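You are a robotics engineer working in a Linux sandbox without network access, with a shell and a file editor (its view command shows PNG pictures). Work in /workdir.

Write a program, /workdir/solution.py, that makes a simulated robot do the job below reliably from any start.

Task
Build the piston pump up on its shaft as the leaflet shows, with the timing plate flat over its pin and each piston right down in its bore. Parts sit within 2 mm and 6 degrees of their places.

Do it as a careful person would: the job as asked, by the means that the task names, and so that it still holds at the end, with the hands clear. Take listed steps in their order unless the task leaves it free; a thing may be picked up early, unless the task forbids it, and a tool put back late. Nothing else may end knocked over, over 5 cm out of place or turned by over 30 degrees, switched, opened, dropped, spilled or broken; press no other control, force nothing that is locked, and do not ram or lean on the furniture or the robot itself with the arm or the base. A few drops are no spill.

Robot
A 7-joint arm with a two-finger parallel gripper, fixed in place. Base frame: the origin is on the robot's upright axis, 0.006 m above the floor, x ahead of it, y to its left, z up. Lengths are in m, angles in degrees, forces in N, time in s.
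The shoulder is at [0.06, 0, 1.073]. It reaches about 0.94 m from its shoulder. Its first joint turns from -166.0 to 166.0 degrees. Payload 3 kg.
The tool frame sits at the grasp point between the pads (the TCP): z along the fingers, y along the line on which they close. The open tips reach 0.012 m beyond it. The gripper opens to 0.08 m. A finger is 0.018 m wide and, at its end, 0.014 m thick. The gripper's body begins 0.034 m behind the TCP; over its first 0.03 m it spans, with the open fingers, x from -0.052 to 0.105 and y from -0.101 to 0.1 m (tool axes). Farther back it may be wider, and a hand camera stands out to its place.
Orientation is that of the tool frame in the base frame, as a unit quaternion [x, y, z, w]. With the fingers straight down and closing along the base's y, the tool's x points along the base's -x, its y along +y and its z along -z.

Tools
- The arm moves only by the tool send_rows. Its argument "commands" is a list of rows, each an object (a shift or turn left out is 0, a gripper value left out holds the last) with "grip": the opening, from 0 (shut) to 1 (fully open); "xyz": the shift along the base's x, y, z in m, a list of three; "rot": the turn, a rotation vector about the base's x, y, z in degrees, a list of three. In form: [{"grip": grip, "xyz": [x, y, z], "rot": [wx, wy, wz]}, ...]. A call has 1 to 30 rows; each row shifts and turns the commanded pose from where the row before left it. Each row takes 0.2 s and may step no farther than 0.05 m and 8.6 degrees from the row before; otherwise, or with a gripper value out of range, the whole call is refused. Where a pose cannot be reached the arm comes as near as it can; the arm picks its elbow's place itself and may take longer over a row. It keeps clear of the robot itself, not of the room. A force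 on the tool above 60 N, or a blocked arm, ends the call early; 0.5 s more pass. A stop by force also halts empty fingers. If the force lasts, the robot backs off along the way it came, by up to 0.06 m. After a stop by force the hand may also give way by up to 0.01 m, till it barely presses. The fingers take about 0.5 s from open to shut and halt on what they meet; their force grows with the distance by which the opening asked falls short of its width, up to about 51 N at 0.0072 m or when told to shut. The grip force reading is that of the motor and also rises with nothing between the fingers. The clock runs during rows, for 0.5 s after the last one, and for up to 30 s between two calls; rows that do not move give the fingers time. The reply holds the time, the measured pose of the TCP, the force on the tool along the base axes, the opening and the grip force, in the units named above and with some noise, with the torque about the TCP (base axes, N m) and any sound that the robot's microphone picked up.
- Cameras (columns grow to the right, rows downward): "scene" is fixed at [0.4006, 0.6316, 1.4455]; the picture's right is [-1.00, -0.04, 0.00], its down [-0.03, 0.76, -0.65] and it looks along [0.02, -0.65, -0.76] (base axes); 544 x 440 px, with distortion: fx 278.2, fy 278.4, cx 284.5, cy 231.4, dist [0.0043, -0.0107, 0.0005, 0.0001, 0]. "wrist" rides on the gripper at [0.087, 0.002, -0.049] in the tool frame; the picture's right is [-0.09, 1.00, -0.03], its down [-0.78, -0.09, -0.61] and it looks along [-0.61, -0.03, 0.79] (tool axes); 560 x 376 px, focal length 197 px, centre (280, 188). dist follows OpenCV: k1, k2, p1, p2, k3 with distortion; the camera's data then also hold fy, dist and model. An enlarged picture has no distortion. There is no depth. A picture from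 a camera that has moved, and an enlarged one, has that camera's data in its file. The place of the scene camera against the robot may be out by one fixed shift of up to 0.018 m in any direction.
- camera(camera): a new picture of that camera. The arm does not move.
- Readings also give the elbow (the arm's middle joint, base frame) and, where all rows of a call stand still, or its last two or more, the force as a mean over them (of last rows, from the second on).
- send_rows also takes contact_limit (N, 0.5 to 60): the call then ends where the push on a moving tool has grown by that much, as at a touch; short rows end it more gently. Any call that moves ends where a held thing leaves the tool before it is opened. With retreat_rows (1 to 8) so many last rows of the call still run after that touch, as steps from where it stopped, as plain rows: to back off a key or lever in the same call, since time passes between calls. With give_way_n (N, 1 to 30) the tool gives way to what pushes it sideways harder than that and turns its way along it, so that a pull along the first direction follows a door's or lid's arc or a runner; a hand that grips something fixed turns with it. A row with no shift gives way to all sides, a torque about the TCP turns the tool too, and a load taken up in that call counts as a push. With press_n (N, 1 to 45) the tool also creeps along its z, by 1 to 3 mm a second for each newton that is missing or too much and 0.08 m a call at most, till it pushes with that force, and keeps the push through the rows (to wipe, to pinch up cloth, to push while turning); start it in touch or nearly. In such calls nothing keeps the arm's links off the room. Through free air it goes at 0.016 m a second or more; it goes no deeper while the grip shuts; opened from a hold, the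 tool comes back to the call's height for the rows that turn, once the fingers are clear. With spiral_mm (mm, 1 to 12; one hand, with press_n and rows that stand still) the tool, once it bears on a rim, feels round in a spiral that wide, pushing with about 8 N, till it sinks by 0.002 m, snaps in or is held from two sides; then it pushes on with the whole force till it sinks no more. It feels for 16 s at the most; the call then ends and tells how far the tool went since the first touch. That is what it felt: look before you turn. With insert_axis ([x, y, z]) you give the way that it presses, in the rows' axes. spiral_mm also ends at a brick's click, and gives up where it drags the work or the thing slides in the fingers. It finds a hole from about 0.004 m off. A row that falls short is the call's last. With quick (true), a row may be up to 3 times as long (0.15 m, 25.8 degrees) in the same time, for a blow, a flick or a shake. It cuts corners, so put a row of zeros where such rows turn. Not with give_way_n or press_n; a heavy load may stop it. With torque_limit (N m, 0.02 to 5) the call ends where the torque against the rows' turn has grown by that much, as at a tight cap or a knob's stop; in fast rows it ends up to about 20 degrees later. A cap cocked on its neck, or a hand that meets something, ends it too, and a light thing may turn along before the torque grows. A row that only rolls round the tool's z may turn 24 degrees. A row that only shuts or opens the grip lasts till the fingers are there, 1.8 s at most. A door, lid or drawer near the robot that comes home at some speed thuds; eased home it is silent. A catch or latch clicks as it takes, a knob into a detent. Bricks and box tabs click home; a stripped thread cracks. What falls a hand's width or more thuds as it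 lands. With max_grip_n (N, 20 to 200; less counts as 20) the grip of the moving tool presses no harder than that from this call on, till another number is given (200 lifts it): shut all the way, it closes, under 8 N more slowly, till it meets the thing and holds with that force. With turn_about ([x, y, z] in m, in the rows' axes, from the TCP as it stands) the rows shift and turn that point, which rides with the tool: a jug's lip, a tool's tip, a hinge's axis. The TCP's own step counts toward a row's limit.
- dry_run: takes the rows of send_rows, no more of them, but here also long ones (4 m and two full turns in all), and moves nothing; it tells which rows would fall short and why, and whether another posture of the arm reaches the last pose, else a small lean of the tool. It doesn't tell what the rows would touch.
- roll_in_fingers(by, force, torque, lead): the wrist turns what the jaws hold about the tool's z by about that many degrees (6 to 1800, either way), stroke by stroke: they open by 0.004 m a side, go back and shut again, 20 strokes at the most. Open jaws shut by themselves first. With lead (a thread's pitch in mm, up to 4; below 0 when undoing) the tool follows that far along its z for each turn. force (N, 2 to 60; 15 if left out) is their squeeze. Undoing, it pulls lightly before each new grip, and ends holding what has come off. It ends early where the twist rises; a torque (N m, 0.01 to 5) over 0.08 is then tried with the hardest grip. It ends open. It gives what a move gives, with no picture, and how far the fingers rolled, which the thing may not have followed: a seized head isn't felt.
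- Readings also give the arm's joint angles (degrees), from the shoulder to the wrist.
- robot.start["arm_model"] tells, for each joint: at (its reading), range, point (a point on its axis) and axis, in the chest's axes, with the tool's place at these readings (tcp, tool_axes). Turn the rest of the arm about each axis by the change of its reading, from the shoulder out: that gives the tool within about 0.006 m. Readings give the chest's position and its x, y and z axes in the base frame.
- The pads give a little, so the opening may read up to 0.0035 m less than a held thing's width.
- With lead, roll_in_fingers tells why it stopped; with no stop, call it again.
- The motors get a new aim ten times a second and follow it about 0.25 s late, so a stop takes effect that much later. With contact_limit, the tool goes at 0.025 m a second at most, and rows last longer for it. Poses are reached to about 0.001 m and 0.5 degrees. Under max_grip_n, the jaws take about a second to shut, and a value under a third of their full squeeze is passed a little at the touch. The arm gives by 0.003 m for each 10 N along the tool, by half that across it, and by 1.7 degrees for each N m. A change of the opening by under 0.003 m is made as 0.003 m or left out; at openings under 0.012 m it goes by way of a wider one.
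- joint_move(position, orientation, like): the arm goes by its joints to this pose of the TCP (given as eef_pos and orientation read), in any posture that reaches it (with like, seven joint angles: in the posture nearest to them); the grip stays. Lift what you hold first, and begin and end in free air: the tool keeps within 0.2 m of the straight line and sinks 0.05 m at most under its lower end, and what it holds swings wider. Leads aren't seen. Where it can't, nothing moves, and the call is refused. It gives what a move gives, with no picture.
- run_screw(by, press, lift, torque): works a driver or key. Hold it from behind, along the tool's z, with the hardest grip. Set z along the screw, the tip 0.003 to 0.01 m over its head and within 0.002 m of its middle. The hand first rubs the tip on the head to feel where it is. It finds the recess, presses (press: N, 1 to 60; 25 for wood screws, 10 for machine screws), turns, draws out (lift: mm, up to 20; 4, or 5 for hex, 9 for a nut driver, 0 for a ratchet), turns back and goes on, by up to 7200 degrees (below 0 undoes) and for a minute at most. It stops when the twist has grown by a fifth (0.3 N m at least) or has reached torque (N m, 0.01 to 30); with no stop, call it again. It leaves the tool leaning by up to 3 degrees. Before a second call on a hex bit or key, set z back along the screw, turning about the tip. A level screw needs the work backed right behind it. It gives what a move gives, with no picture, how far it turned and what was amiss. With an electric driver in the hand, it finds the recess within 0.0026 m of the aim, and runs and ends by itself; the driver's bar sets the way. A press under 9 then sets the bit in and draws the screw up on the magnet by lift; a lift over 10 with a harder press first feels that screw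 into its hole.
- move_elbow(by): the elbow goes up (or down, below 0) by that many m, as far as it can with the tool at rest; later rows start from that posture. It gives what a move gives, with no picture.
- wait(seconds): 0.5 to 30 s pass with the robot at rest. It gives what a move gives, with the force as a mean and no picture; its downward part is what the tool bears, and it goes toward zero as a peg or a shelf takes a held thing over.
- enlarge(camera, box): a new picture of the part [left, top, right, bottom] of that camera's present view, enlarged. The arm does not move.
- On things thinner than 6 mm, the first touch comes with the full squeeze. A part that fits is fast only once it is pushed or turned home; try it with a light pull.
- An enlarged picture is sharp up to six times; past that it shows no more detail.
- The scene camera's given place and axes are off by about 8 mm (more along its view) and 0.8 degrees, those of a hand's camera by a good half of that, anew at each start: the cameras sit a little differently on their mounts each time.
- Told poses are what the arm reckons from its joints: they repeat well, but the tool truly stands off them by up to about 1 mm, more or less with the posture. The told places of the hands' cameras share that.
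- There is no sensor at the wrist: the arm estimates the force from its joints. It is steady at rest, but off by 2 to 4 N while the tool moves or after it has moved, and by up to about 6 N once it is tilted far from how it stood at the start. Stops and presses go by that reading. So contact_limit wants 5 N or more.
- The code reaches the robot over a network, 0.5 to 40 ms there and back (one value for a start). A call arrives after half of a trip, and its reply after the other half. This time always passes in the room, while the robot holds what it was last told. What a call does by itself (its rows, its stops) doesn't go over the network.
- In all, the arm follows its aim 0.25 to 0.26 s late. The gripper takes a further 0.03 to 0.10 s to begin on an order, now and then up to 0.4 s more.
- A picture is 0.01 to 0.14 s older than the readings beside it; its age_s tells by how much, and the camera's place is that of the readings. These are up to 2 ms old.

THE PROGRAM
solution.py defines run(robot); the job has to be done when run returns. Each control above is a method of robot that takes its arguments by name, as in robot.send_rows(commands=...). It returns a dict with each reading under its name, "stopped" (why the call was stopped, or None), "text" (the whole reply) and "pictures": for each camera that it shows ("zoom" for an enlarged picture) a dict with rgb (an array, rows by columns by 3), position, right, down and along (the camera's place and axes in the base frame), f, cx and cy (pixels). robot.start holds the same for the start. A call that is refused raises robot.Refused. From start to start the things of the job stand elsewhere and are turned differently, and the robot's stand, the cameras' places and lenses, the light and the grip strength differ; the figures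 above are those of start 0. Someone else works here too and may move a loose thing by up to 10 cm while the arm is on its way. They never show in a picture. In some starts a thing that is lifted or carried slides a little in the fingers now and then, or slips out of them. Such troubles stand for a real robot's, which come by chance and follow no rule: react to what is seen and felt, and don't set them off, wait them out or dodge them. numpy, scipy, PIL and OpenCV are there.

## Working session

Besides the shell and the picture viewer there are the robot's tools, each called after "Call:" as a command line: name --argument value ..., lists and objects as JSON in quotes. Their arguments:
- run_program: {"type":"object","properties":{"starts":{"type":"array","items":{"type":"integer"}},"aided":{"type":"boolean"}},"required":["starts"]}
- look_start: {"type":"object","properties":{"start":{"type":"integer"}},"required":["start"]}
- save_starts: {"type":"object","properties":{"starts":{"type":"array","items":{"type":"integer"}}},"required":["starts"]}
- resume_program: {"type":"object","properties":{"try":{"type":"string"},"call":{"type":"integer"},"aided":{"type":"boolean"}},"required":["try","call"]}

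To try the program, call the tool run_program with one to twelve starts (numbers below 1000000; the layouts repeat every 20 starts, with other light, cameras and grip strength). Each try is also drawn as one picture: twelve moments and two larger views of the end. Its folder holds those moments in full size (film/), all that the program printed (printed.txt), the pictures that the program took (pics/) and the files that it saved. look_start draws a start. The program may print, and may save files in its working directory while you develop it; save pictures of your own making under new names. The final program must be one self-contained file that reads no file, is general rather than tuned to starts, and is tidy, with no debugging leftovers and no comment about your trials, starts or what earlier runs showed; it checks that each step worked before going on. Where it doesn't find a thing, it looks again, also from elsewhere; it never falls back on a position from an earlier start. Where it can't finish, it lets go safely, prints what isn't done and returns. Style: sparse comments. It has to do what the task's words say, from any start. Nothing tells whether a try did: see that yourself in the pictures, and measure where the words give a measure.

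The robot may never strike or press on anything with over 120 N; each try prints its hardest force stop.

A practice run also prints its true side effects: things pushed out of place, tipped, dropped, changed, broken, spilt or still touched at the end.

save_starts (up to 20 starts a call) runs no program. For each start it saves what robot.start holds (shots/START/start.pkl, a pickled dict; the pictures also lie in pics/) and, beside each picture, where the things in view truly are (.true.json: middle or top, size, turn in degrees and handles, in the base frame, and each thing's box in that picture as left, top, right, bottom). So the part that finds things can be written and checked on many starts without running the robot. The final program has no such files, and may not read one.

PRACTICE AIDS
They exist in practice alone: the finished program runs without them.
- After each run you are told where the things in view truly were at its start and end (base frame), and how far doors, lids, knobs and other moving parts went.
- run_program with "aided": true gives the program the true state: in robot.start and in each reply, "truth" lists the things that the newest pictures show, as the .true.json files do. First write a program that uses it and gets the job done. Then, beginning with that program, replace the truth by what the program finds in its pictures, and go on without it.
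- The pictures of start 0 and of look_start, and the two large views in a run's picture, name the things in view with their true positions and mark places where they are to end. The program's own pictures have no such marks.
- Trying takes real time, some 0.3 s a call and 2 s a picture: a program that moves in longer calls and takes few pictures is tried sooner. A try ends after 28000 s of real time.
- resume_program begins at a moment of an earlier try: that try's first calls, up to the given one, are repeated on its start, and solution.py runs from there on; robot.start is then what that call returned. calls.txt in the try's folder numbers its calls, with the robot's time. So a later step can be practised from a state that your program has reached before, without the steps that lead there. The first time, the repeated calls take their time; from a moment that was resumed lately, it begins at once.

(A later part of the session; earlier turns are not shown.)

```bash
cd /workdir && ls && ls runs | tail -20 && wc -l src/*.py && cat runs/021_start4/printed.txt | tail -60
```

```text
dev
pics
runs
shots
solution.py
src
start0
013_start3
013_start4
014_start4
015_start4
016_start10
016_start11
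016_start12
016_start4
016_start8
016_start9
017_start4
018_start4
019_start4
020_start13
020_start14
020_start15
020_start16
020_start17
020_start4
021_start4
  323 src/a_geometry.py
  292 src/b_vision.py
  175 src/c_robot.py
  254 src/d_bench.py
  449 src/e_job.py
 1493 total
stopped in row 3: the held thing left the tool; the commanded pose is now the measured one
stopped in row 15: the held thing left the tool; the commanded pose is now the measured one
```

```bash
cd /workdir && cat src/a_geometry.py src/b_vision.py
```

```text
"""Builds the piston pump up on its shaft, guided by the wrist camera.

Lengths are in mm, angles in degrees, poses are 4 x 4 matrices. A part's frame
lies in the middle of its top face, the port block's in the middle of its port face.
"""
import functools
import itertools
from collections import namedtuple

import cv2
import numpy as np
from numpy.lib.stride_tricks import sliding_window_view
from numpy.linalg import inv, norm
from scipy.optimize import least_squares
from scipy.spatial.transform import Rotation

BENCH_HEIGHT = 750.0
USUAL_SCALE = 0.965
SEVENTH = 360 / 7


# ---------------------------------------------------------------- geometry

def frame(axes, origin=(0, 0, 0)):
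    pose = np.eye(4)
    pose[:3, :3], pose[:3, 3] = axes, origin
    return pose


def shift(x, y, z):
    return frame(np.eye(3), (x, y, z))


def turn(axes, angles):
    return frame(Rotation.from_euler(axes, angles, degrees=True).as_matrix())


def twist(v):
    return frame(Rotation.from_rotvec(v[3:6], degrees=True).as_matrix(), v[:3])


def nudged(pose, v):
    """The pose shifted, and turned about its own origin, along the outer axes."""
    return frame(twist(v)[:3, :3] @ pose[:3, :3], pose[:3, 3] + v[:3])


def between(a, b):
    """The nudge that takes pose a to pose b."""
    spin = Rotation.from_matrix(b[:3, :3] @ a[:3, :3].T).as_rotvec(degrees=True)
    return np.r_[b[:3, 3] - a[:3, 3], spin]


def apply(pose, points):
    return np.asarray(points, float) @ pose[:3, :3].T + pose[:3, 3]


def raised(pose, by):
    return shift(0, 0, by) @ pose


def polar(r, angle):
    a = np.radians(angle)
    return np.stack([r * np.cos(a), r * np.sin(a)], -1)


def bearing(v):
    return np.degrees(np.arctan2(v[1], v[0]))


def wrap(angle, period=360):
    return (angle + period / 2) % period - period / 2


def lean(pose):
    return np.degrees(np.arccos(np.clip(pose[2, 2], -1, 1)))


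def solid(r, bottom, top, at=(0, 0), half=(0, 0)):
    """An upright prism: a rectangle of the given half sides, grown by r."""
    return np.array([*at, *half, r, bottom, top], float)


def distance(prism, points):
    x, y, a, b, r, bottom, top = prism
    dx, dy = abs(points[..., 0] - x) - a, abs(points[..., 1] - y) - b
    side = np.hypot(np.maximum(dx, 0), np.maximum(dy, 0)) + np.minimum(np.maximum(dx, dy), 0) - r
    end = np.maximum(bottom - points[..., 2], points[..., 2] - top)
    return np.hypot(np.maximum(side, 0), np.maximum(end, 0)) + np.minimum(np.maximum(side, end), 0)


# ---------------------------------------------------------------- shapes

class Shape:
    """Edge samples (point, tangent, side from which it shows) and solids, at nominal size."""

    def __init__(self, *solids):
        self.solids = solids
        self.edges = np.zeros((0, 9))
        self.walls = []

    def ring(self, r, z, at=(0, 0), face=(0, 1), n=32, span=(0, 360)):
        u = polar(1, span[0] + (np.arange(n) + 0.5) / n * (span[1] - span[0]))
        one = np.ones(n)
        rows = np.c_[at + r * u, z * one, -u[:, 1], u[:, 0], 0 * one, face[0] * u, face[1] * one]
        self.edges = np.vstack([self.edges, rows])

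    def line(self, a, b, face, n):
        a, b = np.array(a, float), np.array(b, float)
        rows = [np.r_[p, (b - a) / norm(b - a), face] for p in np.linspace(a, b, n + 2)[1:-1]]
        self.edges = np.vstack([self.edges, rows])

    def polygon(self, sides, r, z, first, at=(0, 0), face=(0, 1), n=4):
        step = 360 / sides
        for a in first + step * np.arange(sides):
            self.line([*(at + polar(r, a)), z], [*(at + polar(r, a + step)), z],
                      [*polar(face[0], a + step / 2), face[1]], n)

    def rim(self, r, chamfer, z=0, **arc):
        self.ring(r - chamfer, z, **arc)
        self.ring(r, z - chamfer, face=(1, 0.8), **arc)

    def hole(self, r, chamfer, z=0, **arc):
        self.ring(r + chamfer, z, **arc)
        self.ring(r, z - chamfer, face=(-1, 0.8), **arc)

    def facing(self, eye):
        rows = [self.edges]
        for r, bottom, top, n in self.walls:
            if norm(eye[:2]) > 2 * r:
                off = np.degrees(np.arccos(r / norm(eye[:2])))
                for xy in polar(r, bearing(eye) + np.array([off, -off])):
                    rows.append(np.linspace([*xy, bottom, 0, 0, 1, *eye], [*xy, top, 0, 0, 1, *eye], n))
        rows = np.vstack(rows)
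        view, side = eye - rows[:, :3], rows[:, 6:]
        seen = (view * side).sum(1) > 0.15 * norm(view, axis=1) * norm(side, axis=1)
        return rows[seen, :3], rows[seen, 3:6]


BORES = polar(19, 90 + SEVENTH * np.arange(7))
PIN = np.array([0, -23.2])
SHAFT_TOP = 81.0
JIG_TOP = -25.5
MAT_TOP = -42.5
MAT = Shape(solid(0, -90, MAT_TOP, (0, -88), (400, 160)), solid(0, -90, MAT_TOP - 8, half=(900, 900)))
LEAFLET_ROOM = Shape(*[solid(0, -90, z, (0, 205 + z / 2), (270, 100)) for z in range(-20, 240, 30)])


def disc_shape(r, chamfer, height):
    s = Shape(solid(r, -height, 0))
    s.rim(r, chamfer, n=56)
    s.ring(r, 0.3 - height, face=(1, 0), n=40)
    return s


def block_shape(close):
    """From afar the jig's outline tells how the block is turned; close by, its spline and pin."""
    s = Shape(solid(6, 39.6, SHAFT_TOP), solid(7.9, 0, 39.6), solid(34, -1, 0),
              solid(13, -27, -0.6, half=(29, 29)), solid(0, MAT_TOP, JIG_TOP, half=(75, 60)))
    s.ring(33.95, 0, n=96)
    s.rim(6, 1.5, SHAFT_TOP)
    s.walls.append((5.98, 44, 78, 14))
    for at in itertools.product((-64, 64), (-49, 49)):
        s.polygon(6, 5.6, -24.6, 0, at, n=3)
    if close:
        s.ring(1.8, 3.75, PIN, (-1, 0.2), 20)
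        s.ring(1.8, 0, PIN, (1, 0.2), 20)
        s.polygon(7, 8.24, 38.2, -90, face=(1, 0.7))
        s.polygon(7, 8.24, 0, -90, face=(1, 0))
        for u in polar(1, -90 + SEVENTH * np.arange(7)):
            s.line([*8.24 * u, 0], [*8.24 * u, 38], [*u, 0.1], 8)
    else:
        for (x, y, z), side in itertools.product(((74.1, 59.2, JIG_TOP), (40.6, 40.6, -0.6)), (-1, 1)):
            s.line([side * x, -0.8 * y, z], [side * x, 0.8 * y, z], [0, 0, 1], 20)
            s.line([-0.8 * x, side * y, z], [0.8 * x, side * y, z], [0, 0, 1], 20)
    return s


def timing_shape():
    s = disc_shape(28.55, 0.45, 6)
    s.hole(8.62, 0.9)
    s.hole(2.68, 0.9, at=PIN, n=24)
    for first, last in ((-51.7, 51.7), (128.3, 231.7)):
        s.hole(21.55, 0.9, span=(first, last), n=16)
        s.rim(16.45, 0.9, span=(first, last), n=12)
        s.hole(2.55, 0.9, at=polar(19, first), span=(first - 180, first), n=8)
        s.hole(2.55, 0.9, at=polar(19, last), span=(last, last + 180), n=8)
    return s


def barrel_shape():
    s = disc_shape(28, 0.55, 40)
    s.walls.append((27.95, -36, -4, 8))
    s.polygon(7, 9.46, 0, -90)
    s.polygon(7, 8.55, -0.85, -90, face=(-1, 0.8))
    for at in BORES:
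        s.hole(6.25, 0.72, at=at, n=20)
    return s


def guide_shape():
    s = Shape(solid(8.25, -6, 0), solid(11, -14, -6))
    s.rim(8.25, 0.72)
    s.ring(6.34, -0.62, face=(-1, 0.8))
    s.rim(11, 0.42, -6, n=40)
    s.ring(8.25, -6, face=(1, 0))
    s.ring(11, -13.75, face=(1, 0), n=40)
    s.walls += [(11, -13, -7, 4), (8.25, -5, -1, 4)]
    return s


def retainer_shape():
    s = disc_shape(28.5, 0.42, 4)
    s.hole(8.45, 0.74)
    for at in BORES:
        s.hole(6.5, 0.69, at=at, n=20)
    return s


def piston_shape():
    s = Shape(solid(7.6, -10, 0), solid(6, -55, -10))
    s.rim(7.68, 0.5)
    s.ring(4.3, 0, n=16)
    s.ring(4.9, 0, n=16)
    s.ring(7.6, -9.8, face=(1, 0))
    s.ring(6, -53.4, face=(1, 0))
    s.walls += [(7.6, -9, -1, 6), (6, -52, -12, 24)]
    return s


def thrust_shape():
    s = disc_shape(28.5, 0.72, 8)
    s.hole(6.38, 1.0)
    return s


@functools.cache
def hand_shape(opening):
    fingers = [solid(0, bottom, top, (0, side * (opening / 2 + y)), half) for side in (-1, 1)
               for bottom, top, y, half in ((-7, 11.7, 7, (8.7, 7)), (-20, -7, 15, (9.5, 7)),
                                            (-35, -20, 17, (11, 10)))]
    return Shape(*fingers, solid(0, -45, -35, half=(17, 101)), solid(0, -105, -45, half=(22, 103)),
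                 solid(0, -82, -39, (-40, 0), (12, 15)), solid(0, -78, -38, (85, 0), (21, 22)),
                 solid(0, -200, -95, half=(45, 45)))


@functools.cache
def hand_points(opening):
    points = []
    for x, y, a, b, _, bottom, top in hand_shape(opening).solids:
        step = 3 if top > -30 else 6 if top > -90 else 15
        ticks = [np.linspace(low, high, int((high - low) / step) + 2)
                 for low, high in ((x - a, x + a), (y - b, y + b), (bottom, top))]
        grid = np.stack(np.meshgrid(*ticks), -1)
        skin = np.ones(grid.shape[:3], bool)
        skin[1:-1, 1:-1, 1:-1] = False
        points.append(grid[skin])
    return np.vstack(points)


class Body:
    """A shape at a pose; `support` is the share of its edges that a picture showed."""

    def __init__(self, shape, pose, scale=1.0, support=0.0):
        self.shape, self.pose, self.scale, self.support = shape, pose, scale, support

    @property
    def place(self):
        return self.pose[:3, 3]

    def at(self, pose, support=0.0):
        return Body(self.shape, pose, self.scale, support)

    def point(self, *local):
        return apply(self.pose, np.array(local) * self.scale)

    def local(self, points):
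        return apply(inv(self.pose), points) / self.scale

    def distance(self, points):
        local = self.local(points)
        return self.scale * np.min([distance(s, local) for s in self.shape.solids], 0)

    def corners(self):
        return apply(self.pose, self.scale * self.shape.edges[:, :3])

    def hides(self, points, eye):
        start, eye = self.local(points), self.local(eye)
        rays = start + np.linspace(0.08, 0.9, 28)[:, None, None] ** 2 * (eye - start)
        return np.any([(distance(s, eye) > 5) & (distance(s, start) > 0.4) & (distance(s, rays).min(0) < 0.3)
                       for s in self.shape.solids], 0)

    def outline(self, eye, others=()):
        """The edge samples that show from `eye`, as pairs of nearby points in the shape's frame."""
        points, tangents = self.shape.facing(self.local(eye))
        places = apply(self.pose, points * self.scale)
        hidden = self.hides(places, eye) if len(self.shape.solids) > 1 else np.zeros(len(points), bool)
        for body in others:
            hidden |= body.hides(places, eye) | (body.distance(places) < -0.6)
        return np.stack([points, points + 0.1 * tangents])[:, ~hidden]


class Part:
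    """top: its top face over the port face once fitted. period: its symmetry, 0 if round.
    bite: how far the fingertips reach below its top. entry: the height at which it meets the pump.
    gap: how far over its seat it may be let go. tilts: of the hand, the preferred one first."""

    def __init__(self, name, shape, warm, width, height, top, period, bite, entry, gap, tilts):
        self.name, self.shape, self.warm, self.width, self.height, self.top = name, shape, warm, width, height, top
        self.period, self.bite, self.entry, self.gap, self.tilts = period, bite, entry, gap, tilts


UPRIGHT_FIRST = (0, 15, -15, 30, -30, 45, -45)
BLOCK, BLOCK_FROM_AFAR = block_shape(True), block_shape(False)
# The shaft is longer than the fingers: for the timing plate it has to pass beside the palm.
TIMING = Part("timing plate", timing_shape(), True, 57, 6, 6, 360, 7.5, SHAFT_TOP, 3.5, (45, 40, 50, 0, 20, -20))
BARREL = Part("barrel", barrel_shape(), False, 56, 40, 46, SEVENTH, 10.5, SHAFT_TOP, 3, (0, 45, 20, -20))
GUIDE = Part("retainer guide", guide_shape(), True, 22, 14, 60, 0, 12.4, SHAFT_TOP, 3, UPRIGHT_FIRST)
RETAINER = Part("retainer plate", retainer_shape(), False, 57, 4, 58, SEVENTH, 9, SHAFT_TOP, 2, UPRIGHT_FIRST)
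PISTON = Part("piston", piston_shape(), True, 15.2, 55, 69, 0, 11.5, 69, 22, UPRIGHT_FIRST)
THRUST = Part("thrust plate", thrust_shape(), False, 57, 8, 77, 0, 12, SHAFT_TOP, 2, UPRIGHT_FIRST)
PARTS = {part.shape: part for part in (TIMING, BARREL, GUIDE, RETAINER, PISTON, THRUST)}


# ---------------------------------------------------------------- vision

RESTING = (8, 8, 2, 0.02, 0.02, 10)
SLIDING = (3, 3, 0.001, 0.001, 0.001, 0.5)
SWIVELLING = (1, 1, 0.001, 0.001, 0.001, 3)
FREE = (4, 4, 4, 5, 5, 5)
LIKELY, SURE = 0.41, 0.48


def camera_pose(picture):
    axes = np.array([picture["right"], picture["down"], picture["along"]]).T
    return frame(Rotation.from_matrix(axes).as_matrix(), 1000 * np.array(picture["position"]))


def edge_field(image):
    """Edge strength (0 to 1) and doubled direction as complex numbers, blind to polarity."""
    gx = cv2.Sobel(image, cv2.CV_32F, 1, 0, scale=0.125)
    gy = cv2.Sobel(image, cv2.CV_32F, 0, 1, scale=0.125)
    power = (gx * gx + gy * gy).mean(2)
    floor = max(1.0, 8 * float(np.median(power))) + 0.5 * cv2.GaussianBlur(power, (0, 0), 2)
    parts = np.dstack([(gx * gx - gy * gy).mean(2), (2 * gx * gy).mean(2)]) / (power + floor)[..., None]
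    return cv2.GaussianBlur(parts, (0, 0), 0.7).view(np.complex64)[..., 0]


def peaks(score, least, spacing):
    top = cv2.dilate(score, np.ones((2 * spacing + 1,) * 2, np.uint8))
    rows, cols = np.nonzero((score >= top) & (score > least))
    return sorted(zip(rows, cols), key=lambda cell: -score[cell])


def warmth(rgb):
    return (rgb[..., 0] - rgb[..., 2]) / (rgb.sum(-1) + 30)


def coppery(rgb):
    """How surely (0 to 1) a colour is that of copper or brass."""
    red = 5 * (rgb[..., 1] - rgb[..., 2]) < rgb[..., 0] - rgb[..., 2]
    return ~red * np.clip((warmth(rgb) - 0.1) / 0.1, 0, 1)


class Shot:
    """A picture with its camera. `fix` corrects the camera's told pose."""

    def __init__(self, picture, fix):
        self.rgb = picture["rgb"].astype(np.float32)
        self.image = cv2.GaussianBlur(20 * np.sqrt(self.rgb + 16), (0, 0), 0.7)
        self.size = np.array(self.rgb.shape[1::-1])
        self.f, self.centre = picture["f"], np.array([picture["cx"], picture["cy"]]) - 0.5
        self.told = camera_pose(picture)
        self.pose = self.told @ fix
        self.grain = max(1.5, 2.5 * float(np.median(abs(np.diff(self.image, axis=1)))))
        self.fields = {}

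    @property
    def eye(self):
        return self.pose[:3, 3]

    def pixels(self, seen):
        return self.centre + self.f * seen[..., :2] / np.maximum(seen[..., 2:], 1)

    def project(self, points):
        return self.pixels(apply(inv(self.pose), points))

    def shows(self, pixels, margin=4):
        return ((pixels > margin) & (pixels < self.size - 1 - margin)).all(-1)

    def ray(self, pixel):
        ray = self.pose[:3, :3] @ np.r_[(pixel - self.centre) / self.f, 1]
        return ray / norm(ray)

    def at_height(self, point, z):
        return self.eye + (point - self.eye) * (z - self.eye[2]) / (point[2] - self.eye[2])

    def sample(self, image, pixels):
        return cv2.remap(image, pixels.astype(np.float32), None, cv2.INTER_LINEAR,
                         borderMode=cv2.BORDER_REPLICATE)

    def from_above(self, image, middle, half, step):
        """The image laid out on the level plane through `middle`: values, places, validity."""
        x, y = np.meshgrid(*[np.arange(-half, half, step)] * 2)
        places = middle + np.dstack([x, y, 0 * x])
        pixels = self.project(places)
        return self.sample(image, pixels), places, self.shows(pixels)

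    def field(self, shrink, pad):
        if (shrink, pad) not in self.fields:
            small = cv2.resize(self.image, None, fx=1 / shrink, fy=1 / shrink, interpolation=cv2.INTER_AREA)
            self.fields[shrink, pad] = sliding_window_view(np.pad(edge_field(small), (pad, pad + 1)),
                                                           (2 * pad + 1,) * 2)
        return self.fields[shrink, pad]

    def marks(self, pixels, normals, reach):
        """Offsets and strengths (0 to 1) of the strongest edges along each normal."""
        offsets = np.arange(-reach - 1, reach + 1.01, 0.5)
        across = pixels[:, None] + offsets[:, None] * normals[:, None]
        along = (normals[:, ::-1] * [1, -1])[:, None]
        strip = [self.sample(self.image, across + k * along) for k in range(-2, 3)]
        profile = np.mean(strip, 0)
        slope = norm(profile[:, 2:] - profile[:, :-2], axis=2) / np.sqrt(3)
        askew = np.mean(np.square(strip[3] - strip[1]), 2)[:, 2:-2]
        a, b, c = slope[:, :-2], slope[:, 1:-1], slope[:, 2:]
        peak = (b > a) & (b >= c)
        where = offsets[2:-2] + 0.25 * peak * (a - c) / np.minimum(a - 2 * b + c, -1e-6)
        strength = peak * b ** 2 / (b ** 2 + self.grain ** 2 + 3 * askew)
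        best = np.argsort(-strength, 1)[:, :6]
        return np.take_along_axis(where, best, 1), np.take_along_axis(strength, best, 1)


def normals_of(pairs):
    tangents = pairs[1] - pairs[0]
    return tangents[:, ::-1] * [1, -1] / (norm(tangents, axis=1, keepdims=True) + 1e-12)


def snap(views, spread, widths):
    """Finds the parameters that lay model edges on the pictures' edges.

    views: (shot, outline, function from parameters to the shape's matrix in the camera).
    spread: how far each parameter is expected from 0. Returns them and the edges' support.
    """
    x = np.zeros(len(spread))
    stiffness = 1 / np.square(spread)
    for width in widths:
        found = []
        for shot, outline, placed in views:
            pairs = shot.pixels(apply(placed(x), outline))
            inside = shot.shows(pairs[0])
            if inside.sum() < 12:
                return x, 0.0
            points, pixels, normals = outline[0, inside], pairs[0, inside], normals_of(pairs)[inside]
            slopes = [((shot.pixels(apply(placed(x + 1e-3 * e), points)) - pixels) * normals).sum(1) / 1e-3
                      for e in np.eye(len(x))]
            found.append((np.transpose(slopes), *shot.marks(pixels, normals, np.ceil(2.5 * width + 1))))
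        slopes, offsets, strengths = (np.vstack(column) for column in zip(*found))
        step = np.zeros(len(x))
        for _ in range(10):
            likely = strengths * np.exp(-0.5 * ((offsets - (slopes @ step)[:, None]) / width) ** 2)
            weights = likely / (likely.sum(1, keepdims=True) + 0.15)
            step = np.linalg.solve(slopes.T @ (slopes * weights.sum(1)[:, None]) + np.diag(stiffness),
                                   slopes.T @ (weights * offsets).sum(1) - stiffness * x)
        x = x + step
    return x, float(likely.max(1).mean())


def refine(shot, body, spread, others=(), widths=(2.5, 1.5, 1, 1)):
    to_camera, size = inv(shot.pose), frame(body.scale * np.eye(3))
    view = (shot, body.outline(shot.eye, others), lambda x: to_camera @ nudged(body.pose, x) @ size)
    x, support = snap([view], spread, widths)
    return body.at(nudged(body.pose, x), support)


def locate(shot, guesses, reach, spread=RESTING, others=(), keep=3):
    """Slides each guessed body up to `reach` over the picture and refines the best matches."""
    per_mm = shot.f / max(apply(inv(shot.pose), guesses[0].place)[2], 40)
    shrink = max(1, int(round(0.45 * per_mm)))
    pad = int(np.ceil(reach * per_mm / shrink))
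    windows = shot.field(shrink, pad)
    matches = []
    for body in guesses:
        pairs = shot.project(apply(body.pose, body.scale * body.outline(shot.eye, others)))
        inside = shot.shows(pairs[0])
        if inside.sum() < max(20, 0.6 * len(inside)):
            continue
        cols, rows = np.round((pairs[0, inside] + 0.5) / shrink - 0.5).astype(int).T
        directions = (normals_of(pairs)[inside] @ [1, -1j]) ** 2
        score = np.tensordot(directions.astype(np.complex64), windows[rows, cols], 1).real / len(rows)
        cell = np.unravel_index(score.argmax(), score.shape)
        ray = shot.ray(shot.project(body.place) + shrink * (np.array(cell[::-1]) - pad))
        place = shot.eye + ray * norm(body.place - shot.eye)
        if spread[2] < spread[0]:
            place = shot.at_height(place, body.place[2])
        matches.append((score[cell], body.at(frame(body.pose[:3, :3], place))))
    matches.sort(key=lambda match: -match[0])
    widths = np.geomspace(1.2 * shrink + 0.5, 1, 4).tolist() + [1]
    return max((refine(shot, body, spread, others, widths) for _, body in matches[:keep]),
               key=lambda body: body.support, default=guesses[0].at(guesses[0].pose))


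def colour_fits(shot, body):
    """Whether a part has its colour on top or at the side."""
    part = PARTS[body.shape]
    r, z = part.width / 2, -6 if part is GUIDE else 0
    top = np.c_[polar(r - 1.5, np.arange(0, 360, 15)), np.full(24, z)]
    side = np.c_[polar(r, bearing(body.local(shot.eye)) + np.linspace(-50, 50, 24)), np.full(24, z - 3.5)]
    colours = shot.sample(shot.rgb, shot.project(apply(body.pose, body.scale * np.stack([top, side]))))
    warm = np.median(warmth(colours), 1)
    return warm.max() > 0.09 if part.warm else warm.min() < 0.17


def colour_match(shot, body):
    """How exactly (0 to 1) a piston's head or the guide covers a patch of its colour."""
    pixels = shot.project(body.corners()[body.shape.edges[:, 2] > -15])
    middle, step = pixels.mean(0), np.ptp(pixels, axis=0).max() / 40
    model = np.zeros((64, 64), np.uint8)
    cv2.fillConvexPoly(model, cv2.convexHull(np.int32((pixels - middle) / step + 32.5)), 1)
    patch = coppery(shot.sample(shot.rgb, middle + step * np.dstack(np.meshgrid(*[np.arange(-32, 32)] * 2))))
    return np.minimum(model, patch).sum() / np.maximum(model, patch).sum()


def judged(shot, body):
    """A loose part with a support that also heeds its colour."""
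    if PARTS[body.shape] in (PISTON, GUIDE):
        return body.at(body.pose, (body.support + colour_match(shot, body)) / 2)
    return body.at(body.pose, body.support * colour_fits(shot, body))


def spun(body, period, step=6):
    return [body.at(body.pose @ turn("z", a)) for a in np.arange(0, period or 1, step)]


def tumbled(part, middle, scale):
    """The ways in which a fallen part may lie round a place."""
    bodies = []
    for angle in {GUIDE: (0, 25, 90, 115), BARREL: (0, 10, 20, 90)}.get(part, (0, 10, 20, 32)):
        for toward in np.linspace(0, 360, min(40, 1 + angle // 2), endpoint=False):
            pose = shift(*middle) @ turn("ZY", [toward, angle]) @ shift(0, 0, scale * part.height / 2)
            bodies += spun(Body(part.shape, pose, scale), part.period, 13)
    return bodies


def ring_kernel(inner, outer, size):
    r = np.hypot(*np.mgrid[-size:size + 1, -size:size + 1])
    ring = ((r >= inner) & (r <= outer)).astype(np.float32)
    return ring / ring.sum()


def green_rings(shot, middle):
    """Places that look like the port block: green round a grey face, dark further out."""
    rgb, places, valid = shot.from_above(shot.rgb, middle, 450, 3)
    green = valid * (rgb[..., 1] - np.maximum(rgb[..., 0], rgb[..., 2])) / (rgb.sum(2) + 30)
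    face, body, around = (cv2.filter2D(green, -1, ring_kernel(a, b, 24)) for a, b in ((0, 9), (12, 14), (21, 24)))
    return [places[cell] for cell in peaks(body - np.maximum(face, around), 0.015, 15)]


def level_edges(shot, middle, half, step):
    """The edge field on the level plane through `middle`, with its places and validity."""
    soft = cv2.GaussianBlur(shot.image, (0, 0), max(0.3, 0.5 * step * shot.f / norm(middle - shot.eye)))
    image, places, valid = shot.from_above(soft, middle, half, step)
    return edge_field(image) * valid, places, valid


def round_spots(shot, middle, half, radius):
    """Places of level circles of about this radius at the height of `middle`."""
    step = 1.2
    field, places, _ = level_edges(shot, middle, half, step)
    size = int(radius / step) + 2
    y, x = np.mgrid[-size:size + 1, -size:size + 1]
    ring, angle = ring_kernel(radius / step - 0.6, radius / step + 0.6, size), 2 * np.arctan2(y, x)
    score = (cv2.filter2D(field.real.copy(), -1, ring * np.cos(angle))
             + cv2.filter2D(field.imag.copy(), -1, ring * np.sin(angle)))
    return [places[cell] for cell in peaks(score, 0.2, 12)[:6]]


def warm_spots(shot, middle, half):
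    """Places of small copper or brass patches, as seen on the plane through `middle`."""
    rgb, places, valid = shot.from_above(shot.rgb, middle, half, 1.0)
    warm = valid * coppery(rgb)
    score = cv2.GaussianBlur(warm, (0, 0), 6) - cv2.GaussianBlur(warm, (0, 0), 20)
    return [places[cell] for cell in peaks(score, 0.12, 7)[:20]]


def busy_spots(shot, middle, half):
    field, places, _ = level_edges(shot, middle, half, 2)
    score = cv2.GaussianBlur((abs(field) > 0.6).astype(np.float32), (0, 0), 10)
    return [places[cell] for cell in peaks(score, 0.12, 8)[:16]]


def stem_of(shot, head):
    """The level direction in which a bundle of lines, a shiny stem, leaves a piston's head; else None."""
    half, step = 48, 0.6
    field = level_edges(shot, head, half, step)[0]
    ways = np.exp(1j * np.radians(np.arange(360)))
    strip = np.add.outer(np.arange(8, 44), 1j * np.arange(-6, 6.1, step)).ravel()
    cells = np.round((half * (1 + 1j) + np.outer(ways, strip)) / step)
    score = -(field[cells.imag.astype(int), cells.real.astype(int)].mean(1) / ways ** 2).real
    way = ways[score.argmax()]
    return np.array([way.real, way.imag, 0]) if score.max() > 0.25 else None


def fallen_piston(sights, scale):
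    """The piston that suits these sights (eye, head, stem); what they leave open is taken as level."""
    level = np.diag([0, 0, 0.004])
    weight, total, planes = level.copy(), level @ sights[0][1], level.copy()
    for eye, head, stem in sights:
        ray = (head - eye) / norm(head - eye)
        across, normal = np.eye(3) - np.outer(ray, ray), np.cross(ray, stem)
        weight, total, planes = weight + across, total + across @ head, planes + np.outer(normal, normal)
    axis = np.linalg.eigh(planes)[1][:, 0]
    axis *= -np.sign(np.cross(ray, axis) @ normal)
    pose = shift(*np.linalg.solve(weight, total)) @ turn("ZY", [bearing(axis), np.degrees(np.arccos(axis[2]))])
    return Body(PISTON.shape, pose @ shift(0, 0, 5 * scale), scale)
```

```bash
cd /workdir && cat src/c_robot.py src/d_bench.py
```

```text
# ---------------------------------------------------------------- arm and camera

SHOULDER = np.array([60, 0, 1073.0])
FINGERS_DOWN = turn("y", 180)
STILL = [{"xyz": [0, 0, 0]}] * 2


class Trouble(Exception):
    """A step did not work out."""


def hand_pose(place, yaw, tilt=0.0, roll=0.0):
    """The camera looks toward `yaw`; a positive tilt raises the camera's side of the hand."""
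    return shift(*place) @ turn("ZXY", [yaw, roll, tilt]) @ FINGERS_DOWN


def hand_values(pose):
    """Place, yaw, tilt and roll, with the yaw unwound to suit the last joint's range."""
    yaw, roll, tilt = Rotation.from_matrix((pose @ FINGERS_DOWN)[:3, :3]).as_euler("ZXY", degrees=True)
    middle = bearing(pose[:3, 3] - SHOULDER) + 45
    return np.r_[pose[:3, 3], middle + wrap(yaw - middle), tilt, roll]


def strain(pose):
    """Roughly how near a pose takes the arm to its limits; over 100 is out of reach."""
    wrist = apply(pose, [0, 0, -207]) - SHOULDER
    outward = wrist - pose[:3, 2] * (wrist @ pose[:3, 2])
    stretch = norm(wrist - 88 * outward / norm(outward))
    wound = abs(hand_values(pose)[3] - bearing(pose[:3, 3] - SHOULDER) - 45)
    return (max(0, stretch - 670) / 3.6) ** 2 + (max(0, wound - 120) / 3.6) ** 2 + wound / 100


class Arm:
    def __init__(self, robot):
        self.robot, self.reading = robot, robot.start
        self.aim, self.readings = self.pose, 1

    @property
    def pose(self):
        return frame(Rotation.from_quat(self.reading["orientation"]).as_matrix(),
                     1000 * np.array(self.reading["eef_pos"]))

    @property
    def opening(self):
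        return 1000 * self.reading["grip_width"]

    def route(self, goals, step, swing):
        poses = [self.aim]
        for goal in goals:
            a, b = hand_values(poses[-1]), hand_values(goal)
            count = int(max(norm((b - a)[:3]) / step, norm((b - a)[3:]) / swing)) + 1
            poses += [hand_pose(v[:3], *v[3:]) for v in np.linspace(a, b, count + 1)[1:]]
        return poses

    @staticmethod
    def rows(poses):
        """The arm counts shifts in tenths of a millimetre: rounding the places keeps the sum true."""
        return [{"xyz": ((b[:3, 3].round(1) - a[:3, 3].round(1)) / 1000).tolist(), "rot": between(a, b)[3:].tolist()}
                for a, b in zip(poses, poses[1:])]

    def reaches(self, *goals):
        try:
            return "would fall short" not in self.robot.dry_run(commands=self.rows(self.route(goals, 250, 45)))
        except self.robot.Refused:
            return False

    def send(self, rows, **limits):
        """Returns whether a contact limit ended the rows."""
        try:
            self.reading = self.robot.send_rows(commands=rows, **limits)
        except self.robot.Refused as refusal:
            raise Trouble(f"a move was refused: {refusal}") from refusal
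        stopped = self.reading["stopped"]
        if stopped and "changed by as much" not in stopped:
            self.aim, self.readings = self.pose, 1
            raise Trouble(stopped)
        return bool(stopped)

    def go(self, *goals, step=40.0, opening=None):
        """Moves through the goals in free air."""
        poses = self.route(goals, step, 7.5)
        rows = self.rows(poses + [poses[-1]] * 2)
        if opening is not None:
            rows[0]["grip"] = float(min(opening / 80, 1))
        for first in range(0, len(rows), 30):
            self.send(rows[first:first + 30])
        miss = between(poses[-1], self.pose)
        if norm(miss[:3]) > 5 or norm(miss[3:]) > 2:
            self.aim, self.readings = self.pose, 1
            raise Trouble("the arm fell short of its goal")
        # The commanded pose isn't told: it is the mean of what the arm settles at.
        self.readings += 1
        self.aim = nudged(poses[-1], miss / min(self.readings, 12))

    def feel(self, goal, force, step=1.6):
        """Moves slowly to the goal. Returns False where a contact of that force (N) ended the move."""
        poses = self.route([goal], step, 7.5)
        for first in range(0, len(poses) - 1, 30):
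            leg = poses[first:first + 31]
            if self.send(self.rows(leg), contact_limit=force):
                way = between(leg[0], leg[-1])
                share = (self.pose - leg[0])[:3, 3] @ way[:3] / max(way[:3] @ way[:3], 1e-6)
                self.aim = nudged(leg[0], np.clip(share, 0, 1) * way)
                return False
            self.aim = leg[-1]
        return True

    def step(self, goal):
        self.send(self.rows([self.aim, goal]))
        self.aim = goal

    def relax(self):
        """Takes the push off whatever the hand rests on."""
        sunk = self.pose[2, 3] - self.aim[2, 3]
        if sunk > 1.3:
            self.step(raised(self.aim, min(sunk - 0.5, 40)))

    def push(self, level, beyond, most):
        """Bears down with the `most` force (N), till it is `beyond` a level or meets a solid stop near it.

        The arm bends aside under the load, so each step steers it back into line.
        """
        rest, line, sliding = np.array(self.reading["wrist_force"]), self.pose, 0.0
        for _ in range(40):
            force, height = self.reading["wrist_force"] - rest, self.pose[2, 3] - level
            if (sunk := line[2, 3] - self.pose[2, 3]) > 0.6:
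                line, sliding = raised(line, -sunk), force[2]
            if force[2] > most or height < -beyond or (height < 1.5 and force[2] > sliding + 8):
                break
            line = shift(*0.1 * (force - np.clip(force, -4, 4))[:2], 0) @ line
            steer = 0.8 * between(self.pose, line)
            self.step(nudged(self.aim, np.r_[steer[:2] + 0.1 * force[:2], -2, steer[3:]]))
        lowest = self.pose
        self.go(lowest, step=8)
        return lowest[2, 3] - level

    def grip(self, opening):
        self.send([{"grip": float(min(opening / 80, 1))}] + STILL)


class Eye:
    def __init__(self, robot, arm):
        self.robot, self.arm = robot, arm
        self.lens = robot.camera(camera="wrist")["pictures"]["wrist"]
        self.fix = np.eye(4)
        self.mount, self.readings = inv(arm.pose) @ camera_pose(self.lens), 1

    def tool_pose(self, shot):
        return shot.told @ inv(self.mount)

    def shot(self, picture):
        shot = Shot(picture, self.fix)
        self.readings += 1
        self.mount = nudged(self.mount, between(self.mount, inv(self.arm.pose) @ shot.told) / self.readings)
        return shot

    def wide(self):
        return self.shot(self.robot.camera(camera="wrist")["pictures"]["wrist"])

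    def zoom(self, points, margin):
        """The most enlarged picture that shows the points with a margin round them."""
        around = np.reshape(points, (-1, 1, 3)) + margin * np.vstack([np.eye(3), -np.eye(3)])
        seen = apply(inv(self.arm.pose @ self.mount @ self.fix), around.reshape(-1, 3))
        size = np.array(self.lens["rgb"].shape[1::-1])
        pixels = [self.lens["cx"], self.lens["cy"]] + self.lens["f"] * seen[:, :2] / np.maximum(seen[:, 2:], 1)
        low, high = np.clip(pixels.min(0), 0, size), np.clip(pixels.max(0), 0, size)
        half = size / 2 * max(((high - low) / size).max(), 1 / 6)
        middle = np.clip((low + high) / 2, half, size - half)
        box = np.r_[middle - half, middle + half].tolist()
        return self.shot(self.robot.enlarge(camera="wrist", box=box)["pictures"]["zoom"])

    def close_up(self, body, margin):
        return self.zoom(body.corners(), margin)


# ---------------------------------------------------------------- the bench

def clearance(points, bodies):
    return np.min([body.distance(points) for body in bodies] + [np.full(len(points), 99.0)], 0)


def coincide(shot, a, b):
    """Whether two bodies are readings of the same thing in a picture."""
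    apart = norm(shot.at_height(a.place, b.place[2]) - b.place)
    return apart < 0.5 * max(PARTS[a.shape].width, PARTS[b.shape].width)


class Bench:
    """What is known of the port block, the fitted parts and the loose ones."""

    def __init__(self, arm, eye):
        self.arm, self.eye = arm, eye
        self.block, self.fitted, self.loose = None, [], []

    @property
    def scale(self):
        return self.block.scale

    def level(self, z):
        return self.block.point(0, 0, z)[2]

    def overhead(self, pose):
        return raised(pose, max(0, self.level(SHAFT_TOP) + 85 - pose[2, 3]))

    def travel(self, goal, opening=None):
        self.arm.go(self.overhead(self.arm.aim), self.overhead(goal), goal, opening=opening)

    def find_block(self):
        for yaw, radius in itertools.product((25, -25, 75, -75), (430, 520)):
            try:
                self.arm.go(hand_pose([*(SHOULDER[:2] + polar(radius, yaw)), 1100], yaw, 5), opening=80)
            except Trouble:
                continue
            wide = self.eye.wide()
            for place in green_rings(wide, np.r_[polar(620, yaw), BENCH_HEIGHT + 40])[:3]:
                guesses = [Body(BLOCK_FROM_AFAR, shift(*wide.at_height(place, place[2] + dz)), USUAL_SCALE)
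                           for dz in range(-30, 31, 10)]
                seen = locate(self.eye.zoom(place, 105), [g for guess in guesses for g in spun(guess, 180, 4)],
                              25, (30, 30, 15, 0.5, 0.5, 5))
                if seen.support > 0.6:
                    self.block = Body(BLOCK, seen.pose, seen.scale)
                    return
        raise Trouble("the port block was not found")

    def face_pin(self, shot):
        """The block looks much alike from its back: the dark pin tells its front."""
        def brightness(body):
            return np.median(shot.sample(shot.rgb, shot.project([[body.point(*PIN, z) for z in (1, 2, 3)]])))
        self.block = min(spun(self.block, 360, 180), key=brightness)

    def calibrate(self):
        """Views the block from all round to find its pose, its size and how the camera really sits."""
        shots, sightings = [], []
        ahead = bearing(self.block.place - SHOULDER)
        for yaw, tilt, offset in ((0, 0, (-20, 0, 190)), (-70, 0, (0, 0, 135)), (0, 0, (0, -65, 130)),
                                  (0, 0, (0, 65, 130)), (75, 0, (-20, 0, 135)), (100, 40, (0, 0, 130)),
                                  (165, 25, (0, 0, 135)), (165, 0, (-10, 0, 150))):
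            goal = hand_pose(self.block.place + apply(turn("z", ahead + yaw), offset), ahead + yaw, tilt)
            if strain(goal) > 100 or not self.arm.reaches(goal):
                continue
            self.arm.go(goal)
            shot = self.eye.close_up(self.block, 10)
            guesses = [self.block.at(raised(self.block.pose, dz)) for dz in range(-16, 17, 4)]
            seen = locate(shot, guesses, 30, (10, 10, 10, 1, 1, 2))
            if seen.support > LIKELY:
                if not shots:
                    self.block = seen
                    self.face_pin(shot)
                    seen = self.block
                shots.append(shot)
                sightings.append(inv(shot.pose) @ seen.pose)
        if len(shots) < 4:
            raise Trouble("the port block could not be measured")
        self.adjust(shots, sightings)

    def adjust(self, shots, sightings):
        start = shift(*self.block.place) @ turn("z", bearing(self.block.pose[:, 0]))
        size, points = self.scale, BLOCK.edges[::5, :3]

        def block_of(x):
            return Body(BLOCK, nudged(start, np.r_[x[6:9], 0, 0, x[9]]), size * (1 + x[10] / 100))

        def in_camera(shot, x):
            block = block_of(x)
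            return inv(shot.told @ twist(x)) @ block.pose @ frame(block.scale * np.eye(3))

        def misses(x):
            return np.ravel([shot.pixels(apply(in_camera(shot, x), points)) - shot.pixels(apply(seen, size * points))
                             for shot, seen in zip(shots, sightings)])

        rough = least_squares(misses, np.zeros(11), loss="soft_l1").x
        views = [(shot, block_of(rough).outline((shot.told @ twist(rough))[:3, 3]),
                  lambda x, shot=shot: in_camera(shot, rough + x)) for shot in shots]
        fine, support = snap(views, [3] * 11, (2, 1.5, 1, 1))
        if support < 0.35:
            raise Trouble("the views of the port block do not agree")
        self.block, self.eye.fix = block_of(rough + fine), twist(rough + fine)

    def resting(self, part, shot, spot, floor):
        place = shot.at_height(spot, self.level(MAT_TOP + floor + part.height))
        return Body(part.shape, shift(*place), self.scale)

    def hand(self, shot):
        return Body(hand_shape(round(self.arm.opening)), self.eye.tool_pose(shot))

    def mat(self):
        return Body(MAT, self.block.pose, self.scale)

    def pump(self):
        return [self.block] + self.fitted

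    def holed(self):
        """Which of the fitted parts is the top one with holes for the pistons."""
        return max((i for i, body in enumerate(self.fitted) if PARTS[body.shape].period == SEVENTH), default=None)

    def follow(self, held=None):
        """Measures the pump anew from the arm's present posture; its holed parts have some play."""
        shot = self.eye.zoom(np.vstack([body.corners() for body in self.pump()]), 3)
        hand = self.hand(shot)
        screens = [hand] + ([held.at(hand.pose @ held.pose)] if held else [])
        seen = locate(shot, [self.block], 6, SLIDING, screens + self.fitted)
        if seen.support < LIKELY:
            guesses = [self.block.at(self.block.pose @ turn("z", a)) for a in range(-30, 31, 3)]
            far = locate(self.eye.close_up(self.block, 100), guesses, 110, SLIDING, [hand])
            seen = far if far.support > SURE else seen
        if seen.support > LIKELY:
            moved = seen.pose @ inv(self.block.pose)
            self.block, self.fitted = seen, [body.at(moved @ body.pose) for body in self.fitted]
        if top := self.holed():
            holed = self.fitted[top]
            guesses = [holed.at(holed.pose @ turn("z", a)) for a in (-3, 0, 3)]
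            seen = locate(shot, guesses, 1, SWIVELLING, screens + [body for body in self.pump() if body is not holed])
            if seen.support > LIKELY and norm((seen.place - self.block.place)[:2]) < 1.8:
                moved = seen.pose @ inv(holed.pose)
                self.fitted[top:] = [body.at(moved @ body.pose, seen.support) for body in self.fitted[top:]]

    def known(self, part):
        return [body for body in self.loose if body.shape is part.shape]

    def near_mat(self, place):
        x, y, _ = self.block.local(place)
        return abs(x) < 470 and -330 < y < 160

    def detect(self, shot, middle, reach):
        """The parts that stand upright on the mat or on a stand."""
        guesses = []
        for height in (5, 14, 40):
            for spot in round_spots(shot, np.r_[middle[:2], self.level(MAT_TOP + height)], reach, 28 * self.scale):
                for part in (BARREL,) if height > 20 else (TIMING, RETAINER, THRUST):
                    guesses.append((self.resting(part, shot, spot, 8 if height == 14 else 0), part.period, 3))
        for spot in warm_spots(shot, np.r_[middle[:2], self.level(MAT_TOP + 25)], reach):
            guesses += [(self.resting(part, shot, spot, 0), 0, 8) for part in (PISTON, GUIDE)]
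        for guess, period, slide in guesses:
            if norm((guess.place - self.block.place)[:2]) > 40 and self.near_mat(guess.place):
                body = judged(shot, locate(shot, spun(guess, period), slide, keep=2))
                if abs(body.place[2] - guess.place[2]) < 9 and body.support > SURE:
                    yield body

    def detect_fallen(self, shot, middle, reach, part, upright):
        """Looks closer at whatever the upright parts and the pump do not account for."""
        small = part in (PISTON, GUIDE)
        solids = upright + self.pump() + [self.mat()]
        accounted = [body for body in upright + self.fitted if PARTS[body.shape].warm or not small]
        for spot in (warm_spots if small else busy_spots)(shot, middle + [0, 0, 15], reach):
            ray = np.linspace(shot.eye, shot.at_height(spot, middle[2] - 10), 400)
            gaps = clearance(ray, solids)
            place = ray[np.argmax(gaps < 0.5)]
            if clearance(place[None], accounted)[0] < 2:
                continue
            place = shot.at_height(place, place[2] + min(part.width - 1, part.height + 10) / 2)
            if not self.near_mat(place):
                continue
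            close = self.eye.zoom(place, 55)
            if part is not PISTON:
                body = judged(close, locate(close, tumbled(part, place, self.scale), 4 + part.width / 4, FREE, keep=5))
                if norm(body.place - place) < 25 + part.width / 2 and body.support > SURE:
                    yield body
            elif (stem := stem_of(close, place)) is not None:
                yield fallen_piston([(close.eye, place, stem)], self.scale)

    def scan(self, middle, half, fallen=None):
        """Brings the list of loose parts up to date round a place on the mat."""
        middle = np.r_[middle[:2], self.level(MAT_TOP)]
        shot = self.eye.zoom([middle + self.block.pose[:3, :3] @ [x, y, z] for x in (-half[0], half[0])
                              for y in (-half[1], half[1]) for z in (0, 55)], 0)
        found, reach = [], 1.2 * norm(half)

        def admit(bodies):
            for body in sorted(bodies, key=lambda body: (0.35 - body.support) * np.sqrt(len(body.shape.edges))):
                if not any(coincide(shot, body, other) for other in found + self.fitted[4:]):
                    found.append(body)

        admit(self.detect(shot, middle, reach))
        screens = found + [self.hand(shot)] + self.pump()
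        for old in self.loose:
            if any(norm(old.place - new.place) < 10 for new in found):
                continue
            in_view = shot.shows(shot.project(old.place), 25) and not any(
                body.hides(old.place[None], shot.eye)[0] for body in screens)
            if not in_view or (lean(old.pose) < 40 and judged(shot, locate(shot, [old], 4, FREE)).support > LIKELY):
                found.append(old)
        if fallen:
            admit(self.detect_fallen(shot, middle, reach, fallen, list(found)))
        self.loose = found

    def size_up(self, piston):
        """Measures a fallen piston from both its sides."""
        head, sights = piston.point(0, 0, -5), []
        self.loose.remove(piston)
        for side in polar(90, bearing(piston.pose[:, 2]) + np.array([-90, 90])):
            self.view(head[:2] + side, bearing(head - SHOULDER) + 40)
            shot = self.eye.zoom(head, 60)
            for spot in sorted(warm_spots(shot, head, 40), key=lambda spot: norm(spot - head))[:1]:
                if (stem := stem_of(shot, spot)) is not None:
                    sights.append((shot.eye, spot, stem))
        if not sights:
            raise Trouble("the piston is no longer where it was")
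        piston = fallen_piston(sights, self.scale)
        # Its lit side makes the head seem higher than it is.
        piston.pose = raised(piston.pose, -3.5)
        head, on_mat = piston.point(0, 0, -5), self.level(MAT_TOP + PISTON.width / 2)
        if abs(head[2] - on_mat) < 5 and abs(lean(piston.pose) - 88) < 9:
            piston.pose = (shift(*head[:2], on_mat) @ turn("ZY", [bearing(piston.pose[:, 2]), 88])
                           @ shift(0, 0, 5 * self.scale))
        self.loose.append(piston)
        return piston

    def view(self, middle, yaw):
        """Puts the camera over a place on the mat, as near as the arm easily gets."""
        out = middle[:2] - polar(45, yaw) - SHOULDER[:2]
        place = SHOULDER[:2] + polar(np.clip(norm(out), 330, 740), bearing(out))
        self.travel(hand_pose([*place, self.level(175)], yaw, 10))

    def survey(self, swing=0, fallen=None, rows=(-175, 0), columns=(300, 100, -100, -300)):
        for x in columns:
            self.view(self.block.point(0.85 * x, -85, 0), bearing(self.block.pose[:, 1]) + swing)
            for y in rows:
                self.scan(self.block.point(x, y, 0), (135, 110), fallen)

    def bare_spot(self):
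        """A place on the mat in front of the block with nothing near it."""
        middle = self.block.point(0, -150, MAT_TOP)
        self.view(middle, bearing(middle - SHOULDER))
        edges, places, valid = level_edges(self.eye.zoom(middle, 170), middle, 220, 2)
        local = self.block.local(places)
        bare = valid & (abs(edges) < 0.6) & (abs(local[..., 0]) < 380) & (abs(local[..., 1] + 150) < 90)
        room = 2 * cv2.distanceTransform(bare.astype(np.uint8), cv2.DIST_L2, 5)
        score = np.minimum(room, 80) - 0.1 * abs(norm((places - SHOULDER)[..., :2], axis=2) - 540)
        return places[np.unravel_index(score.argmax(), score.shape)]
```

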